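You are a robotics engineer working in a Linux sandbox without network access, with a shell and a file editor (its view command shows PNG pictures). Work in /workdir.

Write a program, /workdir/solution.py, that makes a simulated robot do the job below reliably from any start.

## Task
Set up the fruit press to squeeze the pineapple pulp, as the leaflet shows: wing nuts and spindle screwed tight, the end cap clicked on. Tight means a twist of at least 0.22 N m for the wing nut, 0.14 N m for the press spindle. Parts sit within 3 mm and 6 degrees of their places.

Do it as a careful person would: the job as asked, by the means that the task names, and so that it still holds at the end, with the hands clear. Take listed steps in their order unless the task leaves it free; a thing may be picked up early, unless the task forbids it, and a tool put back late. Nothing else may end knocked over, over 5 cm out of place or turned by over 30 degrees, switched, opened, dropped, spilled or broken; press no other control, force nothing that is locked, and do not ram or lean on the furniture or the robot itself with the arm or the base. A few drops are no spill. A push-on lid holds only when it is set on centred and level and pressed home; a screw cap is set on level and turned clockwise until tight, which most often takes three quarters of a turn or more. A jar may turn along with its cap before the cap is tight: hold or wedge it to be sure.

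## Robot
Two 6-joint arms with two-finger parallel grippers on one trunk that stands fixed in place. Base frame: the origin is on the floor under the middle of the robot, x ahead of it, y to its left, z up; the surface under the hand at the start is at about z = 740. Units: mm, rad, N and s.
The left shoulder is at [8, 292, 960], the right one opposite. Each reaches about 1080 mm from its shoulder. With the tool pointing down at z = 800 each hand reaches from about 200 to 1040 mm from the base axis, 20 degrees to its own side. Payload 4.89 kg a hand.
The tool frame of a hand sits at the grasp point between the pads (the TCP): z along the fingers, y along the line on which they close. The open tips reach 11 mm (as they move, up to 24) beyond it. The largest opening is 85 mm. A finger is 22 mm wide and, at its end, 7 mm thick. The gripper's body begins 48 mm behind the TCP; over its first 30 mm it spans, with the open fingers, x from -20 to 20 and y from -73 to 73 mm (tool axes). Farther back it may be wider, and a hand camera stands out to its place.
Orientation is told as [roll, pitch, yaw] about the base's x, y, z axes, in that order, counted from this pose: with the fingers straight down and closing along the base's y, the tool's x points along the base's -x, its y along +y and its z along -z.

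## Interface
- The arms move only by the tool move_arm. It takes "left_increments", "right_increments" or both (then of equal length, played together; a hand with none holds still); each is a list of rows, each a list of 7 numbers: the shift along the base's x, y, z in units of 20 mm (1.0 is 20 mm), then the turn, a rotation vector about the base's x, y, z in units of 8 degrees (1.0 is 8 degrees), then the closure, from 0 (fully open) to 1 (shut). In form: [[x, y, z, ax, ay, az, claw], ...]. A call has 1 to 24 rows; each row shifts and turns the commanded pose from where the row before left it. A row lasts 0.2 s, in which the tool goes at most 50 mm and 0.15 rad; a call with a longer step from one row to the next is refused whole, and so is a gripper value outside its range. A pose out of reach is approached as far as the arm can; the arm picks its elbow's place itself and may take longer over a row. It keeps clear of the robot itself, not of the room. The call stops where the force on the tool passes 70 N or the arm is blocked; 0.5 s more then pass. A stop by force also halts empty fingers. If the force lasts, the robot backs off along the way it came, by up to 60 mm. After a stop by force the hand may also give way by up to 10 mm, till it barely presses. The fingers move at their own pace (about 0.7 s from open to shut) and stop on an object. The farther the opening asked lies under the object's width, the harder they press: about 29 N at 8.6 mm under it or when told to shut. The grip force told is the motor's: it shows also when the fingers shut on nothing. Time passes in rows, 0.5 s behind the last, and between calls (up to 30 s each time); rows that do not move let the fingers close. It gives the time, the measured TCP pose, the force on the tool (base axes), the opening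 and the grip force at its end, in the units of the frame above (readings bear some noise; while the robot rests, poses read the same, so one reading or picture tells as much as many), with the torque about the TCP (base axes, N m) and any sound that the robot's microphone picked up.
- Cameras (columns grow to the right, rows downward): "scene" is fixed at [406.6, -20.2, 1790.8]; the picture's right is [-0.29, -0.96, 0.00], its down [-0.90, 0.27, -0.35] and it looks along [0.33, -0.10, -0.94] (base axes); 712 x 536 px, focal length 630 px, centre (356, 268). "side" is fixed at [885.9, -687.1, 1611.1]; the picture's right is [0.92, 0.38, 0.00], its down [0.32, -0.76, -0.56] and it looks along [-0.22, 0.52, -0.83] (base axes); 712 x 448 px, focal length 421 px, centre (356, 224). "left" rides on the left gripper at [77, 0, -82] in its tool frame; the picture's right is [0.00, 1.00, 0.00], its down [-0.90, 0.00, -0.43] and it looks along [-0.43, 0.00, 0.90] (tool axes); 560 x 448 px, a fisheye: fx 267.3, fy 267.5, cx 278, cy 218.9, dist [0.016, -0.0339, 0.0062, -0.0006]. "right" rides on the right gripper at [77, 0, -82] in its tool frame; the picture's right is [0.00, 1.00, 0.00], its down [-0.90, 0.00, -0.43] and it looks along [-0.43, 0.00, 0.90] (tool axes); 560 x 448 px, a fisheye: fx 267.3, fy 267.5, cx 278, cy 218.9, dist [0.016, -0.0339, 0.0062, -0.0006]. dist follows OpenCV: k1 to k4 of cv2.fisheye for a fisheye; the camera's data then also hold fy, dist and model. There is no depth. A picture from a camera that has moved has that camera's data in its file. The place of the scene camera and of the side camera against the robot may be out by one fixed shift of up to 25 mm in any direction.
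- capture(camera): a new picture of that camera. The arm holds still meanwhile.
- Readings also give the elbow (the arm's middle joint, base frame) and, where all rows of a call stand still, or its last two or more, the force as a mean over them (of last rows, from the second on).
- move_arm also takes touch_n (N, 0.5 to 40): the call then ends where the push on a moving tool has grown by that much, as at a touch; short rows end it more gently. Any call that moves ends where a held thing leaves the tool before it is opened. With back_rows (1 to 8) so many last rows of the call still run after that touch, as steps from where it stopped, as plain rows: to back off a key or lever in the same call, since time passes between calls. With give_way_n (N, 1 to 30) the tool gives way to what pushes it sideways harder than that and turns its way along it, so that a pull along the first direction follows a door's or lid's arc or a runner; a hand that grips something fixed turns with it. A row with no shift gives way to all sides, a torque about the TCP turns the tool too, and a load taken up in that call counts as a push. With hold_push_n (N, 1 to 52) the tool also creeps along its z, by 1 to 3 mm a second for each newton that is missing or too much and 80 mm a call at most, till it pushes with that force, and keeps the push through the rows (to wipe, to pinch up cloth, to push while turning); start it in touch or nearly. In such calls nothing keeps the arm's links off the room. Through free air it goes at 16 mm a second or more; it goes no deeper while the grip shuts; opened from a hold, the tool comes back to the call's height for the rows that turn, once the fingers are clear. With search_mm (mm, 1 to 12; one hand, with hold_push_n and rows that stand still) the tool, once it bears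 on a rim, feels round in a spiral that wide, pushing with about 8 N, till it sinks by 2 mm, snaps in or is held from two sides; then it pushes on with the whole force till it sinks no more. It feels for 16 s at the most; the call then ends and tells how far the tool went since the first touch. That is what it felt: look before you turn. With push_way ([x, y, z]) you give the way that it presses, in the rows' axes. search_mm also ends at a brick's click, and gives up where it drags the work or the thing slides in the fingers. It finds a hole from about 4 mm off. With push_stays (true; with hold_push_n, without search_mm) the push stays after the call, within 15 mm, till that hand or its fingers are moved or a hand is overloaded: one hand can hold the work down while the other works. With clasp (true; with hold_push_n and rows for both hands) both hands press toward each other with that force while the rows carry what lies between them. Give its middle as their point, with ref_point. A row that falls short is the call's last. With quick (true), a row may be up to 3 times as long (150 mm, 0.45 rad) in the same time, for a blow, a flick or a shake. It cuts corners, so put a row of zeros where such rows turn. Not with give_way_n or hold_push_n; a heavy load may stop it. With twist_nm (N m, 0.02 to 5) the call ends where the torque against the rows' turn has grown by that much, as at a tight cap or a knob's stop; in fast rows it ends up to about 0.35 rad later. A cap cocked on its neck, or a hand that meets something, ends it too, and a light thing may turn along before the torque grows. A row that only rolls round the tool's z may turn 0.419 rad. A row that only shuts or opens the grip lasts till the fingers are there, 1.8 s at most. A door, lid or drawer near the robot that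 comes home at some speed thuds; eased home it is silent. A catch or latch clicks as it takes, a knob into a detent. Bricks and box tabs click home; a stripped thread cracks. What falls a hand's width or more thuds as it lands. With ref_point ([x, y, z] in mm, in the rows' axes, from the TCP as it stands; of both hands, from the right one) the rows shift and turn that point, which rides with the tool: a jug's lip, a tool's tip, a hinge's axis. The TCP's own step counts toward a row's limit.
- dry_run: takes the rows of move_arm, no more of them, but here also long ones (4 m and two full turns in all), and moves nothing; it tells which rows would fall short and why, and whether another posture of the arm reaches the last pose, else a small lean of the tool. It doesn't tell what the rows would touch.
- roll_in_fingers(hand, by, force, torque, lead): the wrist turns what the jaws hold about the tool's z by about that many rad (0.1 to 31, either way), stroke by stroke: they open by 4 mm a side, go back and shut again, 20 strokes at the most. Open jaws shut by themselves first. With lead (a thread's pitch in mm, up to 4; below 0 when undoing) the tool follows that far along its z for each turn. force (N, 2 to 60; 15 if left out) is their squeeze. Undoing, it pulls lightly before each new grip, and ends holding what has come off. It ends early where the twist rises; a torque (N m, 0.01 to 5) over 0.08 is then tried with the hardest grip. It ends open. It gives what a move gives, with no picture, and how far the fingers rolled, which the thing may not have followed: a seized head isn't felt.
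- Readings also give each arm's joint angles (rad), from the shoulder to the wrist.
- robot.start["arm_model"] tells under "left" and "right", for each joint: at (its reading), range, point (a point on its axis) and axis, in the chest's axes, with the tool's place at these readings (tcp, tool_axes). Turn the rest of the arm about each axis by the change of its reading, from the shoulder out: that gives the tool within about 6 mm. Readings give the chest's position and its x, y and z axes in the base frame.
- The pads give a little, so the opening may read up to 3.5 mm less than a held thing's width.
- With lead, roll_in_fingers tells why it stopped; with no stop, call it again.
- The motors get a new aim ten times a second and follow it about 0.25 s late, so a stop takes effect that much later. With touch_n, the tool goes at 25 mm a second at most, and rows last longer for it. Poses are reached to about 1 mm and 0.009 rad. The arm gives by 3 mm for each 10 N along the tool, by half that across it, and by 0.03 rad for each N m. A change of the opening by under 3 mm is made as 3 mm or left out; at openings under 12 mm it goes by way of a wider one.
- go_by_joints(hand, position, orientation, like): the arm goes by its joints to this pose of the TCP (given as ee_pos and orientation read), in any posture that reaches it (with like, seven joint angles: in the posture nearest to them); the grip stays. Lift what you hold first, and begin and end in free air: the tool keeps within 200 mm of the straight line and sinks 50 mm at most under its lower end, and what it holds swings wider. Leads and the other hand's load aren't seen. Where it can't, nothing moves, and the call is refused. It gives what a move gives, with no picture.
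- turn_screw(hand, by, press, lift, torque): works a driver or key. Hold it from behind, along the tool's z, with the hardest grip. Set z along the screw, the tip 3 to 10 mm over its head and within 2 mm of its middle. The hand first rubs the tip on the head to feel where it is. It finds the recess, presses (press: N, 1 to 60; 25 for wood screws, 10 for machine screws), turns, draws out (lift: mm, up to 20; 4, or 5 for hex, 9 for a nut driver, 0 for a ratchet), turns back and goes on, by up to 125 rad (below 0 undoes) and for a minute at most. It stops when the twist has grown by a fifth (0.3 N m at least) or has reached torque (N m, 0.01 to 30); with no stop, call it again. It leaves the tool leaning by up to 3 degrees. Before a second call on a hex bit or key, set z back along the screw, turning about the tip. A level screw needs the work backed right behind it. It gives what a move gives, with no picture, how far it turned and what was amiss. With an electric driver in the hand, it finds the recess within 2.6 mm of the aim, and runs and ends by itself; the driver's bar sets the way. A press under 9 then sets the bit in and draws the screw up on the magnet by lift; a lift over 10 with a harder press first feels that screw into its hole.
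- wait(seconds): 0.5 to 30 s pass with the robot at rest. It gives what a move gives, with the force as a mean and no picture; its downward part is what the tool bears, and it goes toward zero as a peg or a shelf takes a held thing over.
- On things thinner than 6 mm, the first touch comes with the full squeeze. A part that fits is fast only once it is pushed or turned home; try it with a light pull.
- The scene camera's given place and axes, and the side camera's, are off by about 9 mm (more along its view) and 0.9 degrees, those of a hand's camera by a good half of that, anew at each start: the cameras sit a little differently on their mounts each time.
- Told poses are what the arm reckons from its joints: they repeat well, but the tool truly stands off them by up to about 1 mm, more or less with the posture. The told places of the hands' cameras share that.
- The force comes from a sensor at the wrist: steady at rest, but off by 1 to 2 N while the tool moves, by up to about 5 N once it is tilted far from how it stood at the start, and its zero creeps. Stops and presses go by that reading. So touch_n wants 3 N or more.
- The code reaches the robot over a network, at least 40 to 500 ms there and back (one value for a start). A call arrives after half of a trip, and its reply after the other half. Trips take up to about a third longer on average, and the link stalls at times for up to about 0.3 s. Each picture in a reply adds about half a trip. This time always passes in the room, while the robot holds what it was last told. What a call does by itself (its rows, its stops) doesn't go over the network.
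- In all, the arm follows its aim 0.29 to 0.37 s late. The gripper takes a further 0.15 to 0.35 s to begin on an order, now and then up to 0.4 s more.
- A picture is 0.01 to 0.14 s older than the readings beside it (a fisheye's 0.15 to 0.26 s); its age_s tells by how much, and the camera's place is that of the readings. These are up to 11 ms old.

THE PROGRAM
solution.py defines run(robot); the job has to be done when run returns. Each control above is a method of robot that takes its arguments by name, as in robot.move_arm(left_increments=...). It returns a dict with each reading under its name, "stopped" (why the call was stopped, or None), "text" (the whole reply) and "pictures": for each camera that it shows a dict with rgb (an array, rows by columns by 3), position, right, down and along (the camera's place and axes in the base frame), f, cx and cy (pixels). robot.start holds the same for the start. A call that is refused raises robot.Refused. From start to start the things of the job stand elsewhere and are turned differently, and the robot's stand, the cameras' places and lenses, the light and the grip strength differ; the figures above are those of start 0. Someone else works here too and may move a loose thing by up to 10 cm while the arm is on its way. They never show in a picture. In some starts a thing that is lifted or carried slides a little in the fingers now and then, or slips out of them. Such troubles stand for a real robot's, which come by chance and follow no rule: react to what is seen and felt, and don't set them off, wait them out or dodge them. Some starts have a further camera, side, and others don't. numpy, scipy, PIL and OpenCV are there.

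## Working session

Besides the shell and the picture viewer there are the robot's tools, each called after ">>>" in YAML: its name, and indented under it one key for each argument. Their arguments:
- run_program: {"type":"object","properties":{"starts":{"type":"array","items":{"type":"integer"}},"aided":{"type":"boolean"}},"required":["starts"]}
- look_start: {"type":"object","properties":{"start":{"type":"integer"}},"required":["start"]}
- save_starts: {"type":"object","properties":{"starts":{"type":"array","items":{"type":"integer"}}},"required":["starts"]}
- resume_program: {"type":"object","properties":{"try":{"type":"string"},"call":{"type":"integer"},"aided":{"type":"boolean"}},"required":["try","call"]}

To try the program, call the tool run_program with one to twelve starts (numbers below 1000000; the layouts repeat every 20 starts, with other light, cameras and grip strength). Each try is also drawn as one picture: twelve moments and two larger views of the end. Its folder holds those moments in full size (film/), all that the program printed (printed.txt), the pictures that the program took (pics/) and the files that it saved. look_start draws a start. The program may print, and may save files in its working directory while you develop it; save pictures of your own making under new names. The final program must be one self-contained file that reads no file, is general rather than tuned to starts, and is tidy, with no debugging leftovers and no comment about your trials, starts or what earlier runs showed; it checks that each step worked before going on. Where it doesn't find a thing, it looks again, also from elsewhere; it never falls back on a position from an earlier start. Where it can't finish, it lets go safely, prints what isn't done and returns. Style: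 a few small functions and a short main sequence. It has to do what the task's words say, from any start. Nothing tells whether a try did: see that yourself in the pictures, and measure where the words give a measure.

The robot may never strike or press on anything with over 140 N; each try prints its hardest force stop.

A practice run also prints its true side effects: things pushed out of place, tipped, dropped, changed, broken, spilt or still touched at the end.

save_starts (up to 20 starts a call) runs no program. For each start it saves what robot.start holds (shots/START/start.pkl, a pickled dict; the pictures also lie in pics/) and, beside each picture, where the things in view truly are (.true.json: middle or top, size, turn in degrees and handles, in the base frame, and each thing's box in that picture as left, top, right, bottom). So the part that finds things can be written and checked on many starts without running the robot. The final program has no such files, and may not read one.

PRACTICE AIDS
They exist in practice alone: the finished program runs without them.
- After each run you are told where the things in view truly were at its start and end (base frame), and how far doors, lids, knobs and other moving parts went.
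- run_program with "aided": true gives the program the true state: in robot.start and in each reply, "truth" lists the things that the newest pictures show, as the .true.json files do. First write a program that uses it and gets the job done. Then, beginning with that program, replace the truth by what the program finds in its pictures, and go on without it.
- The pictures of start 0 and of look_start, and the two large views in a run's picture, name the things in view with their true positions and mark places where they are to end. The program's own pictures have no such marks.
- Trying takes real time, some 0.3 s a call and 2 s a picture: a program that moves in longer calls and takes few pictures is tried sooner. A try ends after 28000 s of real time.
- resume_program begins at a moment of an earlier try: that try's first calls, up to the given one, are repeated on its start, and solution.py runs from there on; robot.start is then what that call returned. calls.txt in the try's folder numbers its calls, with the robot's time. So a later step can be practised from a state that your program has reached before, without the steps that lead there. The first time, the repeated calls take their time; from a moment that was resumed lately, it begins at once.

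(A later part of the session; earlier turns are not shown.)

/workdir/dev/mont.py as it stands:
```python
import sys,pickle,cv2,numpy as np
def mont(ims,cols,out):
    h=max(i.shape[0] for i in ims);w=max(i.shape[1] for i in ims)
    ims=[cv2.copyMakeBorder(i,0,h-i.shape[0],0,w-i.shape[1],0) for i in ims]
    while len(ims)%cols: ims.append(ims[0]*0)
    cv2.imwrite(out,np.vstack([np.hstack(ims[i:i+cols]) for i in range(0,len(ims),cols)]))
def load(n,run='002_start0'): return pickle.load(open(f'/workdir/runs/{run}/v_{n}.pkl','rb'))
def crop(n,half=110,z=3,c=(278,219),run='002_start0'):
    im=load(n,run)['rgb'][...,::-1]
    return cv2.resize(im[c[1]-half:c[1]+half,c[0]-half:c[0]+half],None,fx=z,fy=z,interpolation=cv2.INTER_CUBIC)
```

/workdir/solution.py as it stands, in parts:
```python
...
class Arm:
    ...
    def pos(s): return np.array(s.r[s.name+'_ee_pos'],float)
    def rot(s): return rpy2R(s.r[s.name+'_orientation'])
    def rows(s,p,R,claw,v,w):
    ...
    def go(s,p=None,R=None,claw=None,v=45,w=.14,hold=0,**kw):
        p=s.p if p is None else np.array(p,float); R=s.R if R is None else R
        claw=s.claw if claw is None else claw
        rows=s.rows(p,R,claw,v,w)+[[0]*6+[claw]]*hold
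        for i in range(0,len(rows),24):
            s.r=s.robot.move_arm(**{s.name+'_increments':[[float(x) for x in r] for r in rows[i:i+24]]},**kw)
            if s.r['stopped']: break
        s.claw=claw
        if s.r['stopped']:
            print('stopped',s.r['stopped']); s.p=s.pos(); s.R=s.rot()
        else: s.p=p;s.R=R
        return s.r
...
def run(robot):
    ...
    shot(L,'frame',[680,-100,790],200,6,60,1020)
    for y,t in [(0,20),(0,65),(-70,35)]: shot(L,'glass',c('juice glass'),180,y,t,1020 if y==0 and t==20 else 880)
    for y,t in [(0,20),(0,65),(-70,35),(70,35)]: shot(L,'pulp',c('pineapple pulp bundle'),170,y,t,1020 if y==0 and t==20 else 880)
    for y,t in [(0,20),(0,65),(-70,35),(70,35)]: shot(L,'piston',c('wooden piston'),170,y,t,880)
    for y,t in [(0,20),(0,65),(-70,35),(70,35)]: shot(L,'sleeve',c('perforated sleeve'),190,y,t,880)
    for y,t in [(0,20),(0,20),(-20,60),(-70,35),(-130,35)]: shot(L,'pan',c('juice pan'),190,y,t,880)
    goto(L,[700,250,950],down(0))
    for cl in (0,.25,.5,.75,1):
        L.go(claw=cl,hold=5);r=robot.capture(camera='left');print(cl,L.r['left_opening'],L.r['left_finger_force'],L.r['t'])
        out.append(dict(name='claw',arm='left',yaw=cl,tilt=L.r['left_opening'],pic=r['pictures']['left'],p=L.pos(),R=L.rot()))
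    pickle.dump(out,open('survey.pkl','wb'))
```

View /tmp/a.png

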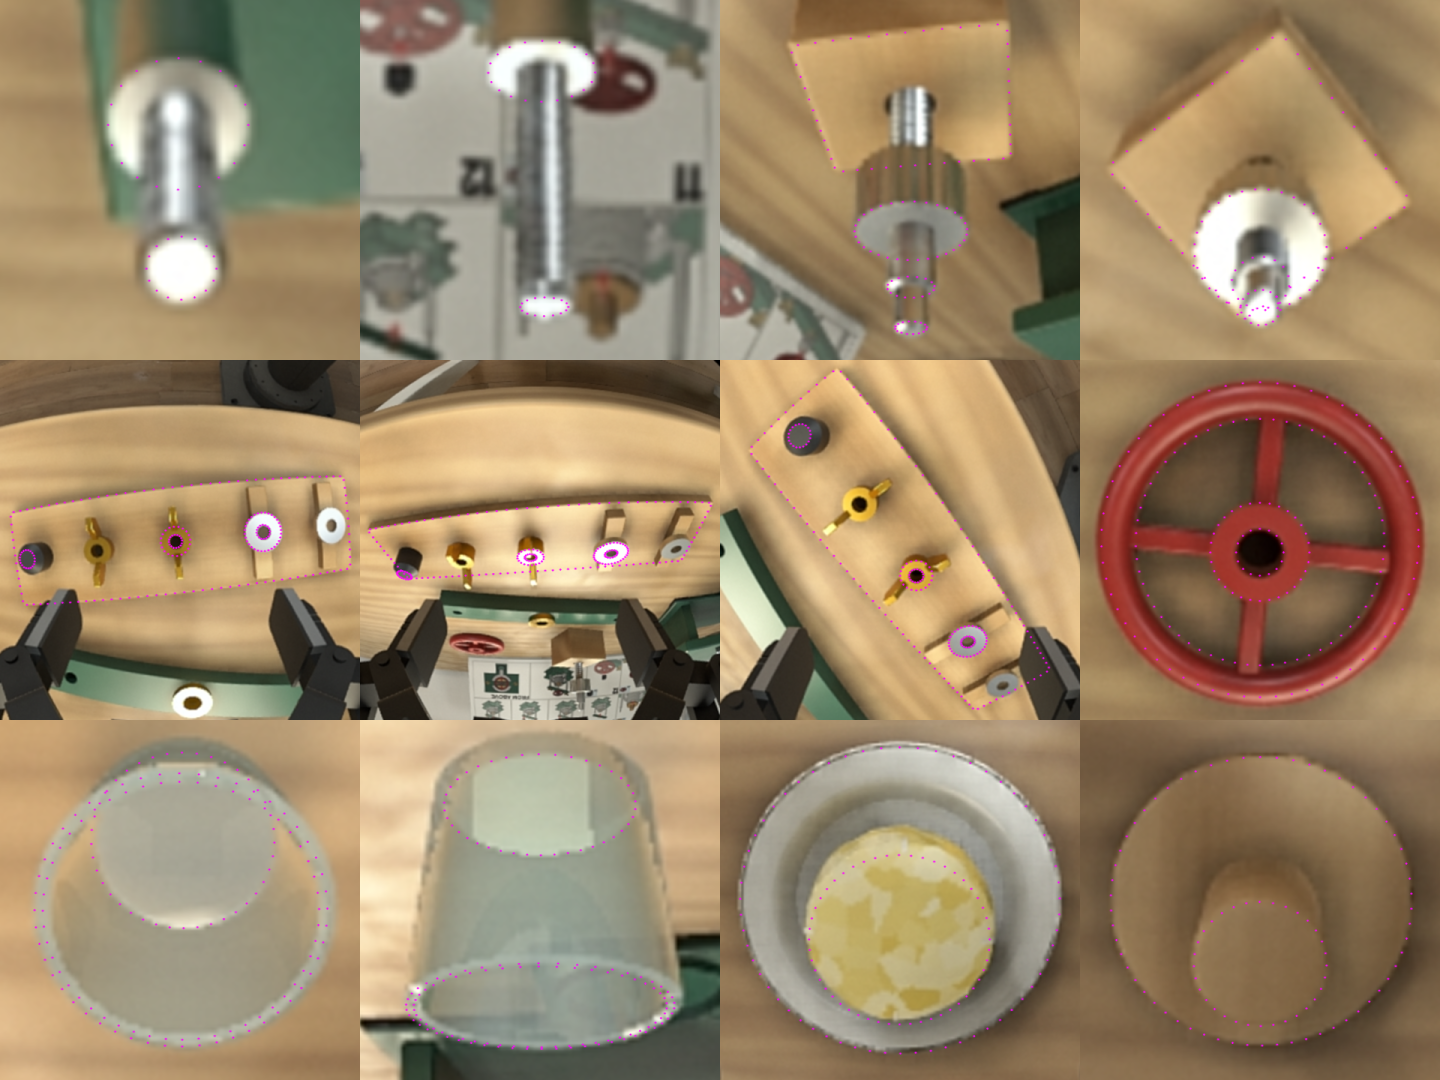

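View /tmp/b.png

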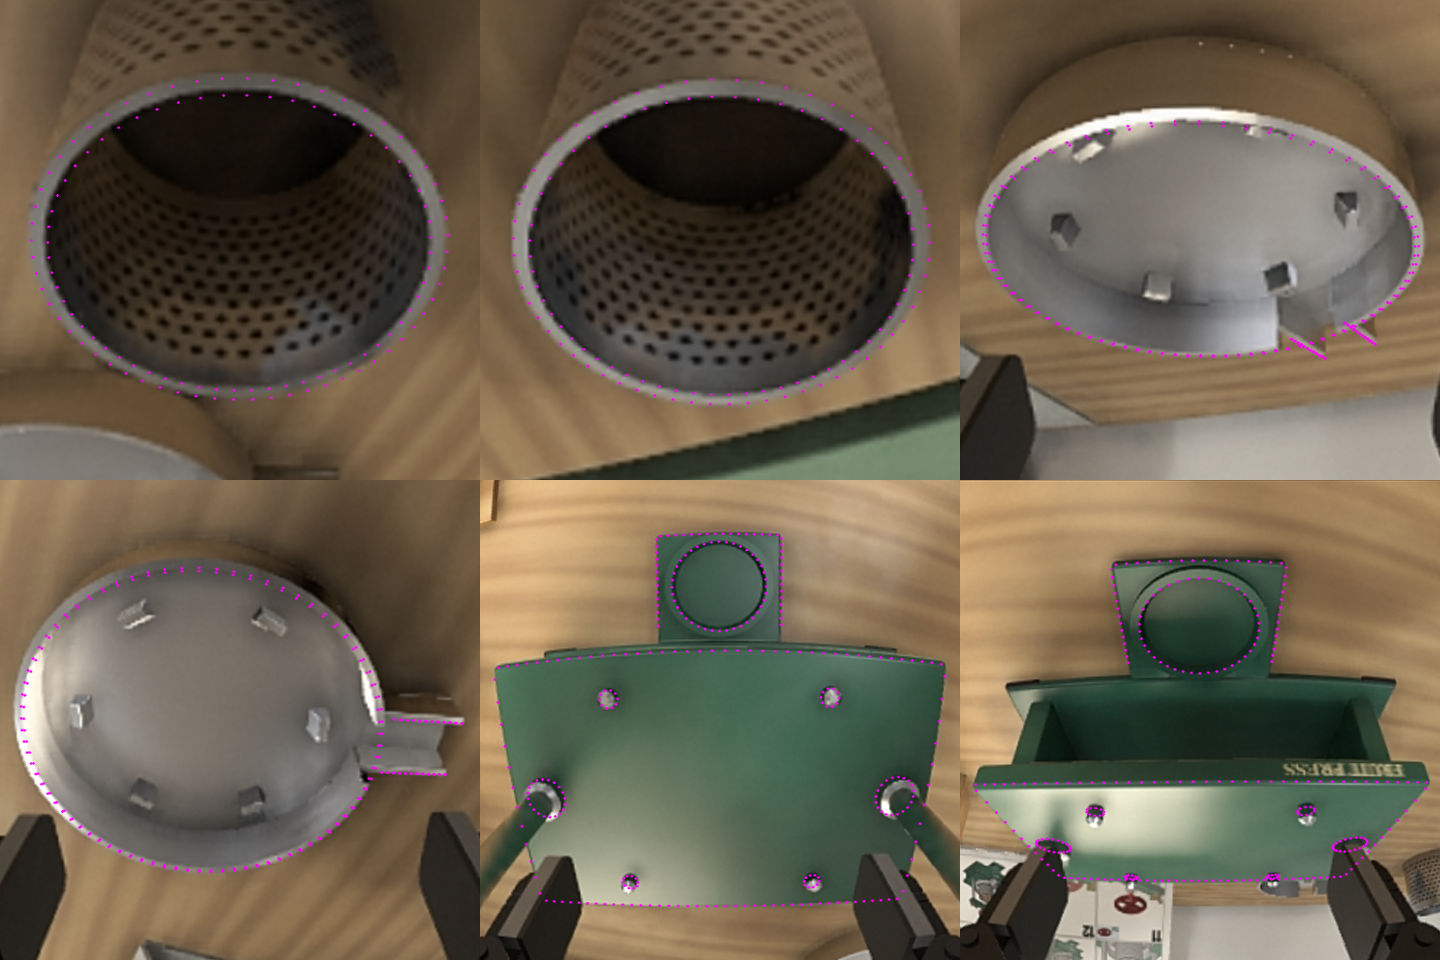

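```bash
cd /workdir
cat > dev/layouts.py <<'E'
import json,glob,pickle,numpy as np
def truth(s):
    T={}
    for f in glob.glob(f'/workdir/shots/{s}/pics/*.true.json'):
        for t in json.load(open(f))['things']: T[(t['name'],tuple(t['centre']))]=t
    return list(T.values())
def slack(p,z,side):
    d=np.hypot(p[0]-60,p[1]-420*side); return np.hypot(np.sqrt(816**2-(z+242-960)**2)+100,134)-d
if __name__=='__main__':
  for s in range(20):
    T={t['name']:t for t in truth(s)};f=T['press frame'];a=np.radians(f['yaw']);ex=np.array([np.cos(a),np.sin(a)]);ey=np.array([-ex[1],ex[0]])
    c=np.array(f['centre'][:2])+34*ey
    o=f'{s:2d} axis {c.round()} '
    for side in(-1,1): o+=' | '+'RL'[side>0]+' '+' '.join(f'{v:5.0f}' for v in[slack(c,1047,side),slack(c+90*ex,1003,side),slack(c-90*ex,1003,side),slack(c-105*ey,840,side)])
    o+=' | Lpick '+' '.join(f"{slack(T[n]['centre'],z,1):5.0f}" for n,z in[('crossbar',790),('wing nut',790),('end cap',790),('press spindle',880),('hand wheel',790),('juice pan',790),('perforated sleeve',820)])
    o+=' | Rpick '+' '.join(f"{slack(T[n]['centre'],z,-1):5.0f}" for n,z in[('press spindle',880),('hand wheel',790)])
    print(o)
E
python3 dev/layouts.py; python3 - <<'E'
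import pickle
for s in (0,3,9,16):
    d=pickle.load(open(f'/workdir/shots/{s}/start.pkl','rb'));print(d['chest position'],d['arm_model']['right']['point'][0],d['arm_model']['left']['point'][0])
E
```

```text
 0 axis [718. -95.]  | R   124   168   106   281 | L    22   -26    99   153 | Lpick   -75   -66  -110  -121  -249   -28    38 | Rpick   188   175
 1 axis [695.   1.]  | R    96   158    61   241 | L    96    60   161   240 | Lpick    28   -26   -68     9  -136   150   224 | Rpick   213   253
 2 axis [ 705. -167.]  | R   165   217   138   316 | L   -15   -54    54   126 | Lpick   -91   -95  -135  -106  -245   185    52 | Rpick   231   194
 3 axis [ 614. -156.]  | R   244   235   276   201 | L    58   151    -2    58 | Lpick  -103  -110  -153  -113  -242   198   200 | Rpick   250   243
 4 axis [546. -65.]  | R   256   346   196   252 | L   171   245   125   304 | Lpick    -9   -50   -90    52  -167   141   210 | Rpick   184   272
 5 axis [ 755. -101.]  | R    93   149    63   242 | L   -11   -46    52   134 | Lpick   -94   -84  -124  -142  -230   106   186 | Rpick   117   144
 6 axis [ 767. -113.]  | R    87   124    76   247 | L   -28   -76    51   102 | Lpick  -124   -33   -70   -40  -235   186   286 | Rpick   284   271
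 7 axis [620. -52.]  | R   187   246   155   335 | L   125    78   201   257 | Lpick     2    42    -4   -12  -108   313   166 | Rpick   304   301
 8 axis [689.  67.]  | R    62    25   127    33 | L   136   198   102   105 | Lpick    40    74    43   -77  -149   208   142 | Rpick    95   225
 9 axis [845. -99.]  | R    10    81   -32   147 | L   -83   -95   -44    76 | Lpick  -139  -113  -149  -179  -350    49    91 | Rpick    69    72
10 axis [518. -30.]  | R   256   345   197   250 | L   216   286   173   352 | Lpick    18   102    58    59   -17   153   305 | Rpick   196   272
11 axis [632.  37.]  | R   125    81   198   102 | L   169   230   135   137 | Lpick    17   111    72   -37  -121    94   155 | Rpick   124   159
12 axis [ 755. -101.]  | R    93   136    76   250 | L   -11   -56    64   123 | Lpick  -127   -17   -59  -121  -211   114   184 | Rpick   167   190
13 axis [651.   2.]  | R   131    82   208   112 | L   133   186   107    97 | Lpick    26    31   -11    -8  -161   187   177 | Rpick   212   276
14 axis [803.  69.]  | R   -32     3   -41   128 | L    35   -12   113   166 | Lpick   -36     8   -26   -99  -140   117   190 | Rpick    42   100
15 axis [581.  30.]  | R   169   214   149   129 | L   206   313   135   274 | Lpick  -125    77    40     5   -32   299   127 | Rpick   197   301
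16 axis [830.  43.]  | R   -41    12   -66   111 | L     0   -32    61   147 | Lpick   -42    -3   -43  -146  -221   124    61 | Rpick    74   120
17 axis [ 645. -139.]  | R   208   306   144   216 | L    48   128    -1   176 | Lpick   -95   -45   -88   -67  -188   214   -11 | Rpick   214   222
18 axis [ 725. -135.]  | R   134   182   111   288 | L    -9   -51    63   128 | Lpick  -146  -127  -168  -243  -139    44   -38 | Rpick    54    76
19 axis [825. -30.]  | R    -1    53   -28   150 | L   -30   -61    29   118 | Lpick     3    56    22   -83  -101   100    50 | Rpick   104   229
[-0.1, -0.1, 959.9] [60.0, -420.0, 0.0] [60.0, 420.0, 0.0]
[-0.1, -0.0, 959.8] [60.0, -420.0, 0.0] [60.0, 420.0, 0.0]
[0.1, -0.0, 959.8] [60.0, -420.0, 0.0] [60.0, 420.0, 0.0]
[0.1, -0.0, 960.0] [60.0, -420.0, 0.0] [60.0, 420.0, 0.0]
```

```bash
cd /workdir; cat > dev/lib1.py <<'E'
import numpy as np, cv2, pickle, time
from scipy.spatial.transform import Rotation as Rot
R0=np.diag([-1.,1,-1])
def rpy2R(o): return Rot.from_euler('xyz',o).as_matrix()@R0
def R2rpy(R): return Rot.from_matrix(R@R0).as_euler('xyz')
def down(yaw,pitch=0.,roll=0.): return rpy2R(np.radians([roll,pitch,yaw]))
def tip(w): return 11+np.sqrt(57.15**2-(w/2-5)**2)-43.1
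def dirn(a): return np.array([np.cos(np.radians(a)),np.sin(np.radians(a)),0])
PICS=[]
class Arm:
    def __init__(s,robot,name,w=85):
        s.robot=robot;s.name=name;s.r=robot.start;s.w=w
    @property
    def p(s): return np.array(s.r[s.name+'_ee_pos'],float)
    @property
    def R(s): return rpy2R(s.r[s.name+'_orientation'])
    def say(s,tag=''):
        r=s.r;n=s.name
        extra=[l for l in r['text'].split('\n') if not l.startswith(('left','right','chest','t:'))]
        print(f"{tag:10s} t{r['t']} p{r[n+'_ee_pos']} o{np.degrees(r[n+'_orientation']).round(1).tolist()} F{r[n+'_ft_force']} M{r[n+'_moment']} w{r[n+'_opening']} g{r[n+'_finger_force']}",*extra)
    def rows(s,rows,**kw):
        for i in range(0,len(rows),24):
            s.r=s.robot.move_arm(**{s.name+'_increments':[[float(x) for x in r]+[float(1-s.w/85)] for r in rows[i:i+24]]},**kw)
            if s.r['stopped']: break
        return s.r
    def by(s,d=(0,0,0),rv=(0,0,0),w=None,v=45,om=.14,hold=0,**kw):
        d=np.array(d,float);rv=np.array(rv,float)
        if w is not None: s.w=w
        n=int(max(1,np.ceil(np.linalg.norm(d)/v),np.ceil(np.linalg.norm(rv)/om)))
        return s.rows([list(d/n/20)+list(np.degrees(rv)/n/8)]*n+[[0]*6]*hold,**kw)
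    def go(s,p=None,R=None,**kw):
        return s.by((0,0,0) if p is None else np.array(p)-s.p,(0,0,0) if R is None else Rot.from_matrix(R@s.R.T).as_rotvec(),**kw)
    def fine(s,p,R,tag='fine',**kw):
        for i in range(4):
            s.go(p,R,hold=1,**kw);e=s.p-p;er=np.degrees(Rot.from_matrix(s.R@R.T).as_rotvec())
            print('   fine',e.round(1),er.round(2))
            if abs(e).max()<.25 and abs(er).max()<.15: break
    def grip(s,w,tag='grip'): s.by(w=w);s.say(tag)
    def over(s,p,R,z,**kw):
        if s.p[2]<z-1: s.go([*s.p[:2],z])
        s.go([p[0],p[1],max(z,p[2])],R,**kw)
    def shot(s,tag,cam=None):
        r=s.robot.capture(camera=cam or s.name)
        pickle.dump(dict(pic=r['pictures'][cam or s.name],p=s.p,R=s.R,w=s.r[s.name+'_opening'],truth=r.get('truth')),open(f'v_{tag}.pkl','wb'))
        return r
    def truth(s,name,tag=None):
        r=s.shot(tag or name.replace(' ','_'))
        print('   truth',[(t['name'],t['centre'],t['yaw'],t['tilt'],t['foot_top_z']) for t in r.get('truth',[]) if name in t['name']])
E
cat > dev/e3.py <<'E'
def run(robot):
    L=Arm(robot,'left');R=Arm(robot,'right')
    for z in (800,1003,1047):
        for d in (840,860,880,900,920):
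            p=np.array([60,-420,z])+d*dirn(25)
            r=robot.dry_run(right_increments=[[*((p-R.p)/20),0,0,0,0]]);print(z,d,r['text'][:200])
    ax=np.array([716.6,-95,0]);fy=-84;ex=dirn(fy);ey=dirn(fy+90)
    # glass
    g=np.array([499.6,-140,785]);Rg=down(6)
    L.over(g,Rg,900);L.fine(g,Rg);L.grip(45);L.by([0,0,80],hold=2);L.say();L.truth('glass','glass_held')
    g=ax-105*ey+[0,0,800];L.over(g,Rg,865);L.fine(g,Rg);L.by([0,0,-20],v=2,touch_n=4);L.say('touch');L.grip(75);L.by([0,0,80],hold=2);L.truth('glass','glass_set')
    # pan: held at the wall, 120 degrees from the spout
    c=np.array([923.4,54.6,0]);spout=16.;a=spout+130
    g=c+63.5*dirn(a)+[0,0,775];Rg=down(a-90-180)
    L.over([600,100,0],down(0),1020);L.over([800,150,0],down(-60),1020,w=30);L.go([g[0],g[1],830],Rg);L.fine(g,Rg);L.truth('pan','pan_pre');L.grip(0);L.by([0,0,60],hold=2);L.say();L.truth('pan','pan_held')
    a=fy-90+130;g=ax+63.5*dirn(a)+[0,0,855];Rg=down(a-90-180)
    L.go([750,150,900],down(-50));L.go([700,100,1020],down(20));L.go([g[0],g[1],1020],Rg);L.say();L.fine(g,Rg);L.truth('pan','pan_over')
    L.by([0,0,-25],v=2,touch_n=4);L.say('touch');L.grip(25);L.by([0,0,170],hold=2);L.truth('pan','pan_set')
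    # pulp
    g=np.array([652.8,175.2,771]);Rg=down(6)
    L.over(g,Rg,1020,w=80);L.go(g+[0,0,40]);L.fine(g,Rg)
    for w in (66,62,58,55,52): L.grip(w)
    L.by([0,0,60],hold=2);L.say();L.truth('pulp','pulp_held')
    g=ax+[0,0,845];L.over(g,Rg,1020);L.go(g+[0,0,20]);L.fine(g,Rg);L.by([0,0,-20],v=2,touch_n=3);L.say('touch');L.grip(70);L.by([0,0,100],hold=2);L.truth('pulp','pulp_set')
    # sleeve
    g=np.array([922.2,236.2,810]);Rg=down(6)
    L.over([750,200,0],Rg,1020,w=85);L.go(g+[0,0,40]);L.fine(g+[0,0,15],Rg);L.by([0,0,-20],v=5,touch_n=4);L.say();L.grip(70);L.by([0,0,60],hold=2);L.say();L.truth('sleeve','sleeve_held')
    L.go([750,150,1050]);g=ax+[0,0,925];L.over(g,Rg,1050);L.go(g+[0,0,20]);L.fine(g,Rg);L.by([0,0,-65],v=4,touch_n=4);L.say('touch');L.grip(85);L.by([0,0,100],hold=2);L.truth('sleeve','sleeve_set')
    # piston
    g=np.array([669.8,306.1,792]);Rg=down(6)
    L.over(g,Rg,1020,w=50);L.go(g+[0,0,40]);L.fine(g,Rg);L.grip(15);L.by([0,0,60],hold=2);L.say();L.truth('piston','piston_held')
    g=ax+[0,0,940];L.over(g,Rg,1040);L.go(g+[0,0,20]);L.fine(g,Rg);L.by([0,0,-55],v=4,touch_n=4);L.say('touch');L.grip(40);L.by([0,0,120],hold=2);L.truth('p','piston_set')
    L.over([550,350,0],down(0),1050,w=85)
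    # crossbar
    ax=np.array([717.9,-94.3,0]);fy=-84.1;ex=dirn(fy);ey=dirn(fy+90)
    g=np.array([656.9,-378.9,765.5]);Rg=down(-98.8+180)
    R.over(g,Rg,900,w=55);R.go(g+[0,0,40]);R.fine(g,Rg);R.grip(20);R.by([0,0,60],hold=2);R.say();R.truth('crossbar','bar_held')
    g=ax+[0,0,1007];Rg=down(fy+180);R.over(g,Rg,1030);R.fine(g,Rg);R.truth('crossbar','bar_over');R.by([0,0,-50],v=2.5,touch_n=5);R.say('touch');R.truth('crossbar','bar_down')
E
cat dev/lib1.py dev/e3.py > solution.py
```

```text
(no output)
```

>>> run_program:
  starts: [0]
  aided: true

```text
start 0: the program ran to its end; ended at 184 s after 144 calls; force stops 0; side effects: press bar is still touched; picture: runs/004_start0/film.png
truly, at the start (base frame, mm): press frame middle [684.0, -99.0, 858.0], turned -84.0 degrees; juice glass middle [500.0, -140.0, 765.0], turned -139.0 degrees; juice pan middle [939.0, 59.0, 753.0], turned 106.0 degrees; perforated sleeve middle [922.0, 236.0, 775.0], turned -169.0 degrees; pineapple pulp bundle middle [653.0, 175.0, 763.0], turned -93.0 degrees; wooden piston middle [670.0, 306.0, 763.0], turned 176.0 degrees; crossbar middle [656.0, -380.0, 752.0], turned -99.0 degrees; thick washer middle [533.0, -286.0, 758.0], turned -84.0 degrees; thick washer middle [538.0, -335.0, 758.0], turned -84.0 degrees; hand wheel middle [805.0, -484.0, 748.0], turned 174.0 degrees; wing nut middle [543.0, -390.0, 758.0], turned 6.0 degrees; wing nut middle [548.0, -440.0, 758.0], turned 6.0 degrees; press spindle middle [775.0, -323.0, 801.0], turned -113.0 degrees; end cap middle [553.0, -487.0, 757.0], turned -84.0 degrees; parts board middle [543.0, -385.0, 748.0], turned -84.0 degrees; small saucer middle [653.0, 175.0, 748.0], turned -93.0 degrees
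truly, at the end (base frame, mm): press frame middle [711.0, -75.0, 858.0], turned -58.0 degrees; juice glass middle [649.0, -113.0, 771.0], turned -112.0 degrees; juice pan middle [731.0, -45.0, 827.0], turned -64.0 degrees; perforated sleeve middle [454.0, 93.0, 779.0], turned -64.0 degrees; pineapple pulp bundle middle [769.0, -258.0, 769.0], turned -49.0 degrees; wooden piston middle [607.0, -247.0, 762.0], turned 8.0 degrees; crossbar middle [718.0, -95.0, 944.0], turned -84.0 degrees; thick washer middle [533.0, -286.0, 758.0], turned -84.0 degrees; thick washer middle [538.0, -335.0, 758.0], turned -84.0 degrees; hand wheel middle [805.0, -484.0, 748.0], turned 174.0 degrees; wing nut middle [543.0, -390.0, 758.0], turned 6.0 degrees; wing nut middle [548.0, -440.0, 758.0], turned 6.0 degrees; press spindle middle [775.0, -324.0, 801.0], turned -113.0 degrees; end cap middle [553.0, -487.0, 757.0], turned -84.0 degrees; spindle block middle [775.0, -324.0, 762.0], turned -113.0 degrees; small saucer middle [653.0, 175.0, 748.0], turned -93.0 degrees
.11 -0.01  0.02]
   fine [ 0.1 -0.4  0. ] [-0.11 -0.01  0.02]
   fine [ 0.1 -0.5  0. ] [ 0.42 -0.19 -0.04]
grip       t133.7 p[669.9, 305.7, 792.0] o[0.4, -0.2, 6.0] F[0.2, 0.0, 0.3] M[0.02, 0.01, 0.0] w25.5 g26.7
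           t135.3 p[668.8, 305.6, 852.4] o[0.4, -0.2, 6.0] F[0.1, -0.2, -0.5] M[0.03, -0.01, -0.01] w25.5 g26.3
   truth [('wooden piston', [670.0, 306.0, 823.0], 176.0, 0, [800.0, 846.0])]
   fine [ 0.1  0.3 -0.9] [-0.1  -0.13  0.13]
   fine [ 0.  -0.7  0. ] [0.08 0.3  0.07]
   fine [0.2 0.2 1.1] [-0.11 -0.01 -0.33]
   fine [-0.1  0.1 -0.2] [-0.11 -0.01  0.19]
touch      t149.2 p[716.8, -95.0, 888.8] o[0.0, 0.0, 6.2] F[-0.1, -0.1, 0.0] M[0.01, -0.01, 0.01] w25.5 g26.1 stopped in row 14 (left hand): the force on the tool changed by as much as was asked; the commanded pose now lies on the row's line, as far along as the tool got
grip       t150.5 p[716.8, -94.9, 888.9] o[-0.1, 0.0, 6.2] F[-0.1, -0.2, 0.6] M[0.02, -0.01, 0.01] w40.5 g0.0
   truth [('press frame', [711.0, -75.0, 858.0], -58.0, 0, [740.0, 976.0]), ('juice pan', [731.0, -45.0, 827.0], -64.0, 5, [806.0, 849.0]), ('perforated sleeve', [454.0, 93.0, 779.0], -64.0, 91, [723.0, 836.0]), ('pineapple pulp bundle', [769.0, -258.0, 769.0], -49.0, 94, [728.0, 809.0]), ('wooden piston', [680.0, -246.0, 762.0], -158.0, 121, [711.0, 813.0]), ('press spindle', [775.0, -324.0, 801.0], -113.0, 0, [745.0, 857.0]), ('end cap', [553.0, -487.0, 757.0], -84.0, 0, [748.0, 767.0]), ('spindle block', [775.0, -324.0, 762.0], -113.0, 0, [740.0, 785.0]), ('parts board', [543.0, -385.0, 748.0], -84.0, 0, [740.0, 756.0])]
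   fine [-0.4 -0.5 -0.1] [ 0.22 -0.44  0.27]
   fine [ 0.4  0.7 -0.5] [-0.08  0.24 -0.18]
   fine [-0.1 -0.3  1. ] [-0.08  0.24 -0.18]
   fine [-0.1  0.  -0.3] [-0.27 -0.25  0.28]
grip       t166.6 p[656.7, -378.9, 765.1] o[-0.3, 0.2, 81.5] F[-0.8, 0.3, 0.4] M[-0.03, 0.0, 0.02] w32.0 g28.6
           t168.2 p[657.3, -379.4, 825.1] o[-0.3, 0.2, 81.5] F[-0.3, -0.5, -4.2] M[0.07, -0.04, 0.01] w32.0 g28.7
   truth [('crossbar', [657.0, -381.0, 812.0], -99.0, 0, [800.0, 824.0])]
   fine [0.6 0.4 0.5] [ 0.18 -0.1   0.07]
   fine [-0.5 -0.4 -0.1] [-0.3   0.09 -0.33]
   fine [-0.3  0.5 -0.2] [ 0.18 -0.1   0.07]
   fine [0.9 0.4 0.3] [0.17 0.02 0.07]
   truth [('crossbar', [719.0, -95.0, 994.0], -84.0, 0, [981.0, 1007.0])]
touch      t183.7 p[718.2, -93.9, 957.3] o[0.0, -0.2, 96.0] F[0.2, -0.3, -3.8] M[0.05, 0.02, 0.03] w32.0 g29.5
   truth [('crossbar', [718.0, -95.0, 944.0], -84.0, 0, [931.0, 957.0])]
```

```bash
cd /workdir; cut -c1-330 runs/004_start0/printed.txt
```

```text
800 840 every row is in reach
800 860 every row is in reach
800 880 every row is in reach
800 900 every row is in reach
800 920 every row is in reach
1003 840 every row is in reach
1003 860 every row is in reach
1003 880 every row is in reach
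1003 900 right hand would fall short: row 1 (row 1: joint 3 at its end (1 is at the shoulder); short by 25.0 mm and 0.0 rad; no clear posture reaches the last pose from here; it does with the tool turned by [0
1003 920 right hand would fall short: row 1 (row 1: joint 3 at its end (1 is at the shoulder); short by 49.0 mm and 0.0 rad; no clear posture reaches the last pose from here; it does with the tool turned by [0
1047 840 every row is in reach
1047 860 every row is in reach
1047 880 right hand would fall short: row 1 (row 1: joint 3 at its end (1 is at the shoulder); short by 23.0 mm and 0.0 rad; no clear posture reaches the last pose from here; it does with the tool turned by [0
1047 900 right hand would fall short: row 1 (row 1: joint 3 at its end (1 is at the shoulder); short by 46.0 mm and 0.0 rad; no clear posture reaches the last pose from here; it does with the tool turned by [0
1047 920 right hand would fall short: row 1 (row 1: joint 3 at its end (1 is at the shoulder); short by 69.0 mm and 0.0 rad; no clear posture reaches the last pose from here; it does with the tool turned by [0
   fine [-0.2  0.7  0. ] [-0.1  -0.13  0.02]
   fine [-0.2 -0.4  0.3] [0.07 0.41 0.02]
   fine [0.  0.5 0.2] [-0.11 -0.07  0.02]
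   fine [ 0.7  0.5 -0.7] [-0.11 -0.07  0.02]
grip       t11.0 p[500.3, -139.6, 784.5] o[-0.1, -0.1, 6.0] F[-0.1, -0.1, 0.0] M[0.01, -0.02, 0.0] w53.1 g22.3
           t12.6 p[499.9, -140.2, 864.7] o[-0.1, -0.1, 6.0] F[-0.3, -0.2, -1.4] M[0.02, -0.03, -0.01] w53.1 g22.7
   truth [('juice glass', [500.0, -140.0, 845.0], -139.0, 0, [820.0, 870.0])]
   fine [-0.2  0.3 -0.3] [-0.11 -0.07  0.02]
   fine [-0.3 -0.8 -0.5] [0.49 0.28 0.02]
   fine [0.1 0.3 0.3] [-0.1  -0.13  0.02]
   fine [0.1 0.3 0.3] [-0.1  -0.13  0.02]
touch      t20.9 p[612.1, -105.5, 790.6] o[-0.2, -0.1, 6.0] F[-0.1, 0.0, 0.4] M[0.0, -0.02, 0.01] w53.1 g22.4 stopped in row 7 (left hand): the force on the tool changed by as much as was asked; the commanded pose now lies on the row's line, as far along as the tool got
grip       t22.4 p[612.1, -105.5, 790.6] o[-0.1, -0.1, 6.0] F[-0.2, 0.3, 0.1] M[-0.04, -0.03, 0.01] w75.2 g0.0
   truth [('juice glass', [612.0, -105.0, 771.0], -139.0, 0, [746.0, 796.0])]
   fine [-0.2  0.6  0.5] [-0.22 -0.33 -0.22]
   fine [0.  0.2 0.6] [0.  0.  0.3]
   fine [0.2 0.3 0.5] [-0.13 -0.19 -0.1 ]
   fine [ 0.8 -0.3  0.3] [ 0.09 -0.06 -0.1 ]
   truth [('juice pan', [939.0, 59.0, 753.0], 106.0, 0, [740.0, 766.0])]
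grip       t38.7 p[870.6, 89.2, 774.9] o[-0.2, 0.1, -123.9] F[-1.0, 0.3, 7.0] M[-0.06, -0.03, 0.08] w3.2 g24.4
           t40.2 p[870.2, 89.3, 832.9] o[-0.5, 0.0, -124.0] F[0.0, -0.2, -2.4] M[0.09, 0.1, 0.0] w3.2 g25.2
   truth [('juice pan', [937.0, 57.0, 809.0], 105.0, 1, [794.0, 824.0])]
           t47.8 p[753.1, -105.6, 1019.1] o[0.0, 0.0, 42.3] F[0.3, 0.1, -2.2] M[-0.1, -0.06, 0.0] w3.2 g25.1
   fine [-0.4  0.6  1.1] [-0.65  0.07 -0.51]
   fine [-0.3  0.4  0.1] [ 0.37 -0.2   0.3 ]
   fine [ 0.2 -1.2 -0.2] [ 0.    0.   -0.34]
   fine [-0.5  0.2 -0.8] [0.56 0.17 0.47]
   truth [('juice pan', [702.0, -94.0, 827.0], -88.0, 4, [806.0, 848.0])]
touch      t54.6 p[761.9, -139.0, 853.8] o[0.4, -0.3, 46.5] F[-0.2, 0.1, -0.7] M[0.02, -0.11, -0.02] w2.1 g23.8 stopped in row 4 (left hand): the force on the tool changed by as much as was asked; the commanded pose now lies on the row's line, as far along as the tool got
grip       t56.0 p[761.7, -138.7, 853.7] o[0.4, -0.3, 46.5] F[-0.5, -0.9, 0.2] M[0.05, -0.06, 0.01] w24.8 g0.1
   truth [('juice pan', [702.0, -94.0, 827.0], -88.0, 4, [806.0, 848.0])]
   fine [ 0.6 -0.2  0.3] [ 0.25 -0.15 -0.1 ]
   fine [ 0.6 -0.2  0.4] [ 0.13 -0.16 -0.1 ]
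   fine [-0.5  0.3 -0.8] [-0.28 -0.03  0.42]
   fine [-0.4  0.   0.2] [ 0.26  0.31 -0.1 ]
grip       t69.0 p[652.4, 175.2, 771.2] o[0.3, 0.3, 5.9] F[-0.2, -0.1, 0.4] M[0.01, -0.04, 0.0] w66.5 g0.0
grip       t70.1 p[652.4, 175.2, 771.2] o[0.3, 0.3, 5.9] F[-0.2, 0.0, 0.1] M[0.0, -0.04, 0.0] w62.3 g0.0
grip       t71.3 p[652.4, 175.2, 771.2] o[0.3, 0.3, 5.9] F[-0.3, 0.0, 0.2] M[-0.01, -0.05, 0.0] w58.4 g0.1
grip       t72.9 p[652.4, 175.2, 771.3] o[0.4, 0.3, 5.9] F[-0.1, -0.2, 0.3] M[0.04, -0.04, 0.0] w57.3 g4.1
grip       t74.2 p[652.4, 175.2, 771.4] o[0.4, 0.3, 5.9] F[-0.4, 0.4, 0.6] M[-0.08, -0.02, -0.02] w57.3 g12.8
           t75.8 p[652.4, 175.2, 831.3] o[0.4, 0.3, 5.9] F[0.1, 0.3, -1.1] M[-0.05, 0.0, 0.0] w57.3 g13.1
   truth [('pineapple pulp bundle', [652.0, 175.0, 823.0], -93.0, 0, [805.0, 841.0])]
   fine [ 0.5 -0.1  5.9] [-0.01  0.11 -0.21]
   fine [0.3 0.1 0. ] [-0.27 -0.14  0.3 ]
   fine [0.2 0.  0. ] [ 0.18 -0.1  -0.21]
   fine [ 0.1 -0.1 -0.1] [ 0.18 -0.1  -0.21]
touch      t88.3 p[716.8, -95.2, 843.8] o[0.5, 0.2, 5.8] F[0.1, -0.3, 1.0] M[0.05, -0.02, -0.01] w56.4 g11.8 stopped in row 3 (left hand): the force on the tool changed by as much as was asked; the commanded pose now lies on the row's line, as far along as the tool got
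grip       t89.7 p[715.9, -94.7, 843.8] o[0.5, 0.2, 6.3] F[0.2, 0.0, 0.1] M[-0.01, 0.02, 0.01] w69.9 g0.0
   truth [('pineapple pulp bundle', [716.0, -95.0, 854.0], -93.0, 5, [833.0, 875.0])]
   fine [ 0.  -0.2 -0.8] [0.27 0.2  0.3 ]
   fine [-0.2  0.   0.1] [ 0.14 -0.27 -0.21]
   fine [ 0.3 -0.2  0.6] [-0.31  0.2   0.19]
   fine [ 0.2 -0.2 -0.4] [ 0.23  0.02 -0.33]
           t103.2 p[922.0, 236.1, 804.7] o[0.2, 0.0, 5.7] F[0.1, 0.2, 0.6] M[-0.03, 0.0, 0.03] w84.9 g0.0
grip       t104.6 p[922.0, 236.1, 805.0] o[0.1, 0.0, 5.7] F[0.1, 0.1, 1.4] M[0.01, 0.03, 0.01] w79.6 g26.1
           t106.1 p[922.2, 236.2, 864.5] o[0.2, 0.0, 5.7] F[0.0, -0.4, -1.7] M[0.05, -0.01, -0.01] w79.6 g26.1
   truth [('perforated sleeve', [922.0, 236.0, 834.0], -169.0, 0, [799.0, 869.0])]
   fine [-0.5  0.1 -0.9] [-0.15 -0.19  0.19]
   fine [ 0.7 -0.2  0.1] [-0.03  0.28 -0.27]
   fine [-0.2 -0.1  0.4] [ 0.33 -0.37  0.25]
   fine [-0.1  0.  -0.1] [-0.03  0.28 -0.33]
touch      t118.9 p[716.1, -95.2, 897.0] o[0.0, 0.2, 5.7] F[-0.1, -0.5, 1.8] M[0.05, 0.03, -0.01] w79.6 g26.1 stopped in row 10 (left hand): the force on the tool changed by as much as was asked; the commanded pose now lies on the row's line, as far along as the tool got
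grip       t120.3 p[716.1, -95.3, 897.0] o[0.0, 0.3, 5.7] F[0.1, -0.5, 0.3] M[0.05, 0.02, 0.01] w85.1 g0.0
   truth [('perforated sleeve', [600.0, -196.0, 780.0], -63.0, 90, [728.0, 832.0])]
   fine [ 0.2  0.5 -0.5] [-0.11 -0.01  0.02]
   fine [0.3 0.5 0. ] [-0.11 -0.01  0.02]
   fine [ 0.1 -0.4  0. ] [-0.11 -0.01  0.02]
   fine [ 0.1 -0.5  0. ] [ 0.42 -0.19 -0.04]
grip       t133.7 p[669.9, 305.7, 792.0] o[0.4, -0.2, 6.0] F[0.2, 0.0, 0.3] M[0.02, 0.01, 0.0] w25.5 g26.7
           t135.3 p[668.8, 305.6, 852.4] o[0.4, -0.2, 6.0] F[0.1, -0.2, -0.5] M[0.03, -0.01, -0.01] w25.5 g26.3
   truth [('wooden piston', [670.0, 306.0, 823.0], 176.0, 0, [800.0, 846.0])]
   fine [ 0.1  0.3 -0.9] [-0.1  -0.13  0.13]
   fine [ 0.  -0.7  0. ] [0.08 0.3  0.07]
   fine [0.2 0.2 1.1] [-0.11 -0.01 -0.33]
   fine [-0.1  0.1 -0.2] [-0.11 -0.01  0.19]
touch      t149.2 p[716.8, -95.0, 888.8] o[0.0, 0.0, 6.2] F[-0.1, -0.1, 0.0] M[0.01, -0.01, 0.01] w25.5 g26.1 stopped in row 14 (left hand): the force on the tool changed by as much as was asked; the commanded pose now lies on the row's line, as far along as the tool got
grip       t150.5 p[716.8, -94.9, 888.9] o[-0.1, 0.0, 6.2] F[-0.1, -0.2, 0.6] M[0.02, -0.01, 0.01] w40.5 g0.0
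   truth [('press frame', [711.0, -75.0, 858.0], -58.0, 0, [740.0, 976.0]), ('juice pan', [731.0, -45.0, 827.0], -64.0, 5, [806.0, 849.0]), ('perforated sleeve', [454.0, 93.0, 779.0], -64.0, 91, [723.0, 836.0]), ('pineapple pulp bundle', [769.0, -258.0, 769.0], -49.0, 94, [728.0, 809.0]), ('wooden piston', [680.0, -246.0, 762.0]
   fine [-0.4 -0.5 -0.1] [ 0.22 -0.44  0.27]
   fine [ 0.4  0.7 -0.5] [-0.08  0.24 -0.18]
   fine [-0.1 -0.3  1. ] [-0.08  0.24 -0.18]
   fine [-0.1  0.  -0.3] [-0.27 -0.25  0.28]
grip       t166.6 p[656.7, -378.9, 765.1] o[-0.3, 0.2, 81.5] F[-0.8, 0.3, 0.4] M[-0.03, 0.0, 0.02] w32.0 g28.6
           t168.2 p[657.3, -379.4, 825.1] o[-0.3, 0.2, 81.5] F[-0.3, -0.5, -4.2] M[0.07, -0.04, 0.01] w32.0 g28.7
   truth [('crossbar', [657.0, -381.0, 812.0], -99.0, 0, [800.0, 824.0])]
   fine [0.6 0.4 0.5] [ 0.18 -0.1   0.07]
   fine [-0.5 -0.4 -0.1] [-0.3   0.09 -0.33]
   fine [-0.3  0.5 -0.2] [ 0.18 -0.1   0.07]
   fine [0.9 0.4 0.3] [0.17 0.02 0.07]
   truth [('crossbar', [719.0, -95.0, 994.0], -84.0, 0, [981.0, 1007.0])]
touch      t183.7 p[718.2, -93.9, 957.3] o[0.0, -0.2, 96.0] F[0.2, -0.3, -3.8] M[0.05, 0.02, 0.03] w32.0 g29.5
   truth [('crossbar', [718.0, -95.0, 944.0], -84.0, 0, [931.0, 957.0])]
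```

```bash
cd /workdir/dev; ls ../runs/004_start0/film; python3 -c "
from mont import *
ld=lambda n:load(n,'004_start0')['pic']['rgb'][...,::-1]
mont([cv2.resize(ld(n),None,fx=.85,fy=.85,interpolation=cv2.INTER_AREA) for n in 'glass_held pan_held pan_over pan_set pulp_held pulp_set sleeve_held sleeve_set piston_held'.split()],3,'/tmp/a.png')
for n in 'pan_over pan_set pulp_set sleeve_held sleeve_set piston_held piston_set'.split():
  print(n,[(t['name'],t['centre'],t['yaw'],t['tilt']) for t in load(n,'004_start0')['truth'] if t['name'].split()[-1] in('frame','pan','bundle','sleeve')])
"
```

```text
00_0s.png
01_17s.png
02_27s.png
03_46s.png
04_63s.png
05_74s.png
06_91s.png
07_103s.png
08_123s.png
09_146s.png
10_162s.png
11_184s.png
pan_over [('press frame', [679.0, -107.0, 858.0], -80.0, 0), ('juice pan', [702.0, -94.0, 827.0], -88.0, 4), ('perforated sleeve', [922.0, 236.0, 775.0], -169.0, 0), ('pineapple pulp bundle', [653.0, 175.0, 763.0], -93.0, 0)]
pan_set [('press frame', [679.0, -107.0, 858.0], -80.0, 0), ('juice pan', [702.0, -94.0, 827.0], -88.0, 4), ('perforated sleeve', [922.0, 236.0, 775.0], -169.0, 0), ('pineapple pulp bundle', [653.0, 175.0, 763.0], -93.0, 0)]
pulp_set [('press frame', [711.0, -75.0, 858.0], -58.0, 0), ('juice pan', [731.0, -45.0, 827.0], -64.0, 5), ('perforated sleeve', [922.0, 236.0, 775.0], -169.0, 0), ('pineapple pulp bundle', [716.0, -95.0, 854.0], -93.0, 5)]
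sleeve_held [('press frame', [711.0, -75.0, 858.0], -58.0, 0), ('juice pan', [731.0, -45.0, 827.0], -64.0, 5), ('perforated sleeve', [922.0, 236.0, 834.0], -169.0, 0), ('pineapple pulp bundle', [716.0, -95.0, 854.0], -93.0, 5)]
sleeve_set [('press frame', [711.0, -75.0, 858.0], -58.0, 0), ('juice pan', [731.0, -45.0, 827.0], -64.0, 5), ('perforated sleeve', [600.0, -196.0, 780.0], -63.0, 90), ('pineapple pulp bundle', [788.0, -268.0, 770.0], -45.0, 80)]
piston_held [('press frame', [711.0, -75.0, 858.0], -58.0, 0), ('juice pan', [731.0, -45.0, 827.0], -64.0, 5), ('perforated sleeve', [454.0, 93.0, 779.0], -64.0, 91), ('pineapple pulp bundle', [769.0, -258.0, 769.0], -49.0, 94)]
piston_set [('press frame', [711.0, -75.0, 858.0], -58.0, 0), ('juice pan', [731.0, -45.0, 827.0], -64.0, 5), ('perforated sleeve', [454.0, 93.0, 779.0], -64.0, 91), ('pineapple pulp bundle', [769.0, -258.0, 769.0], -49.0, 94)]
```

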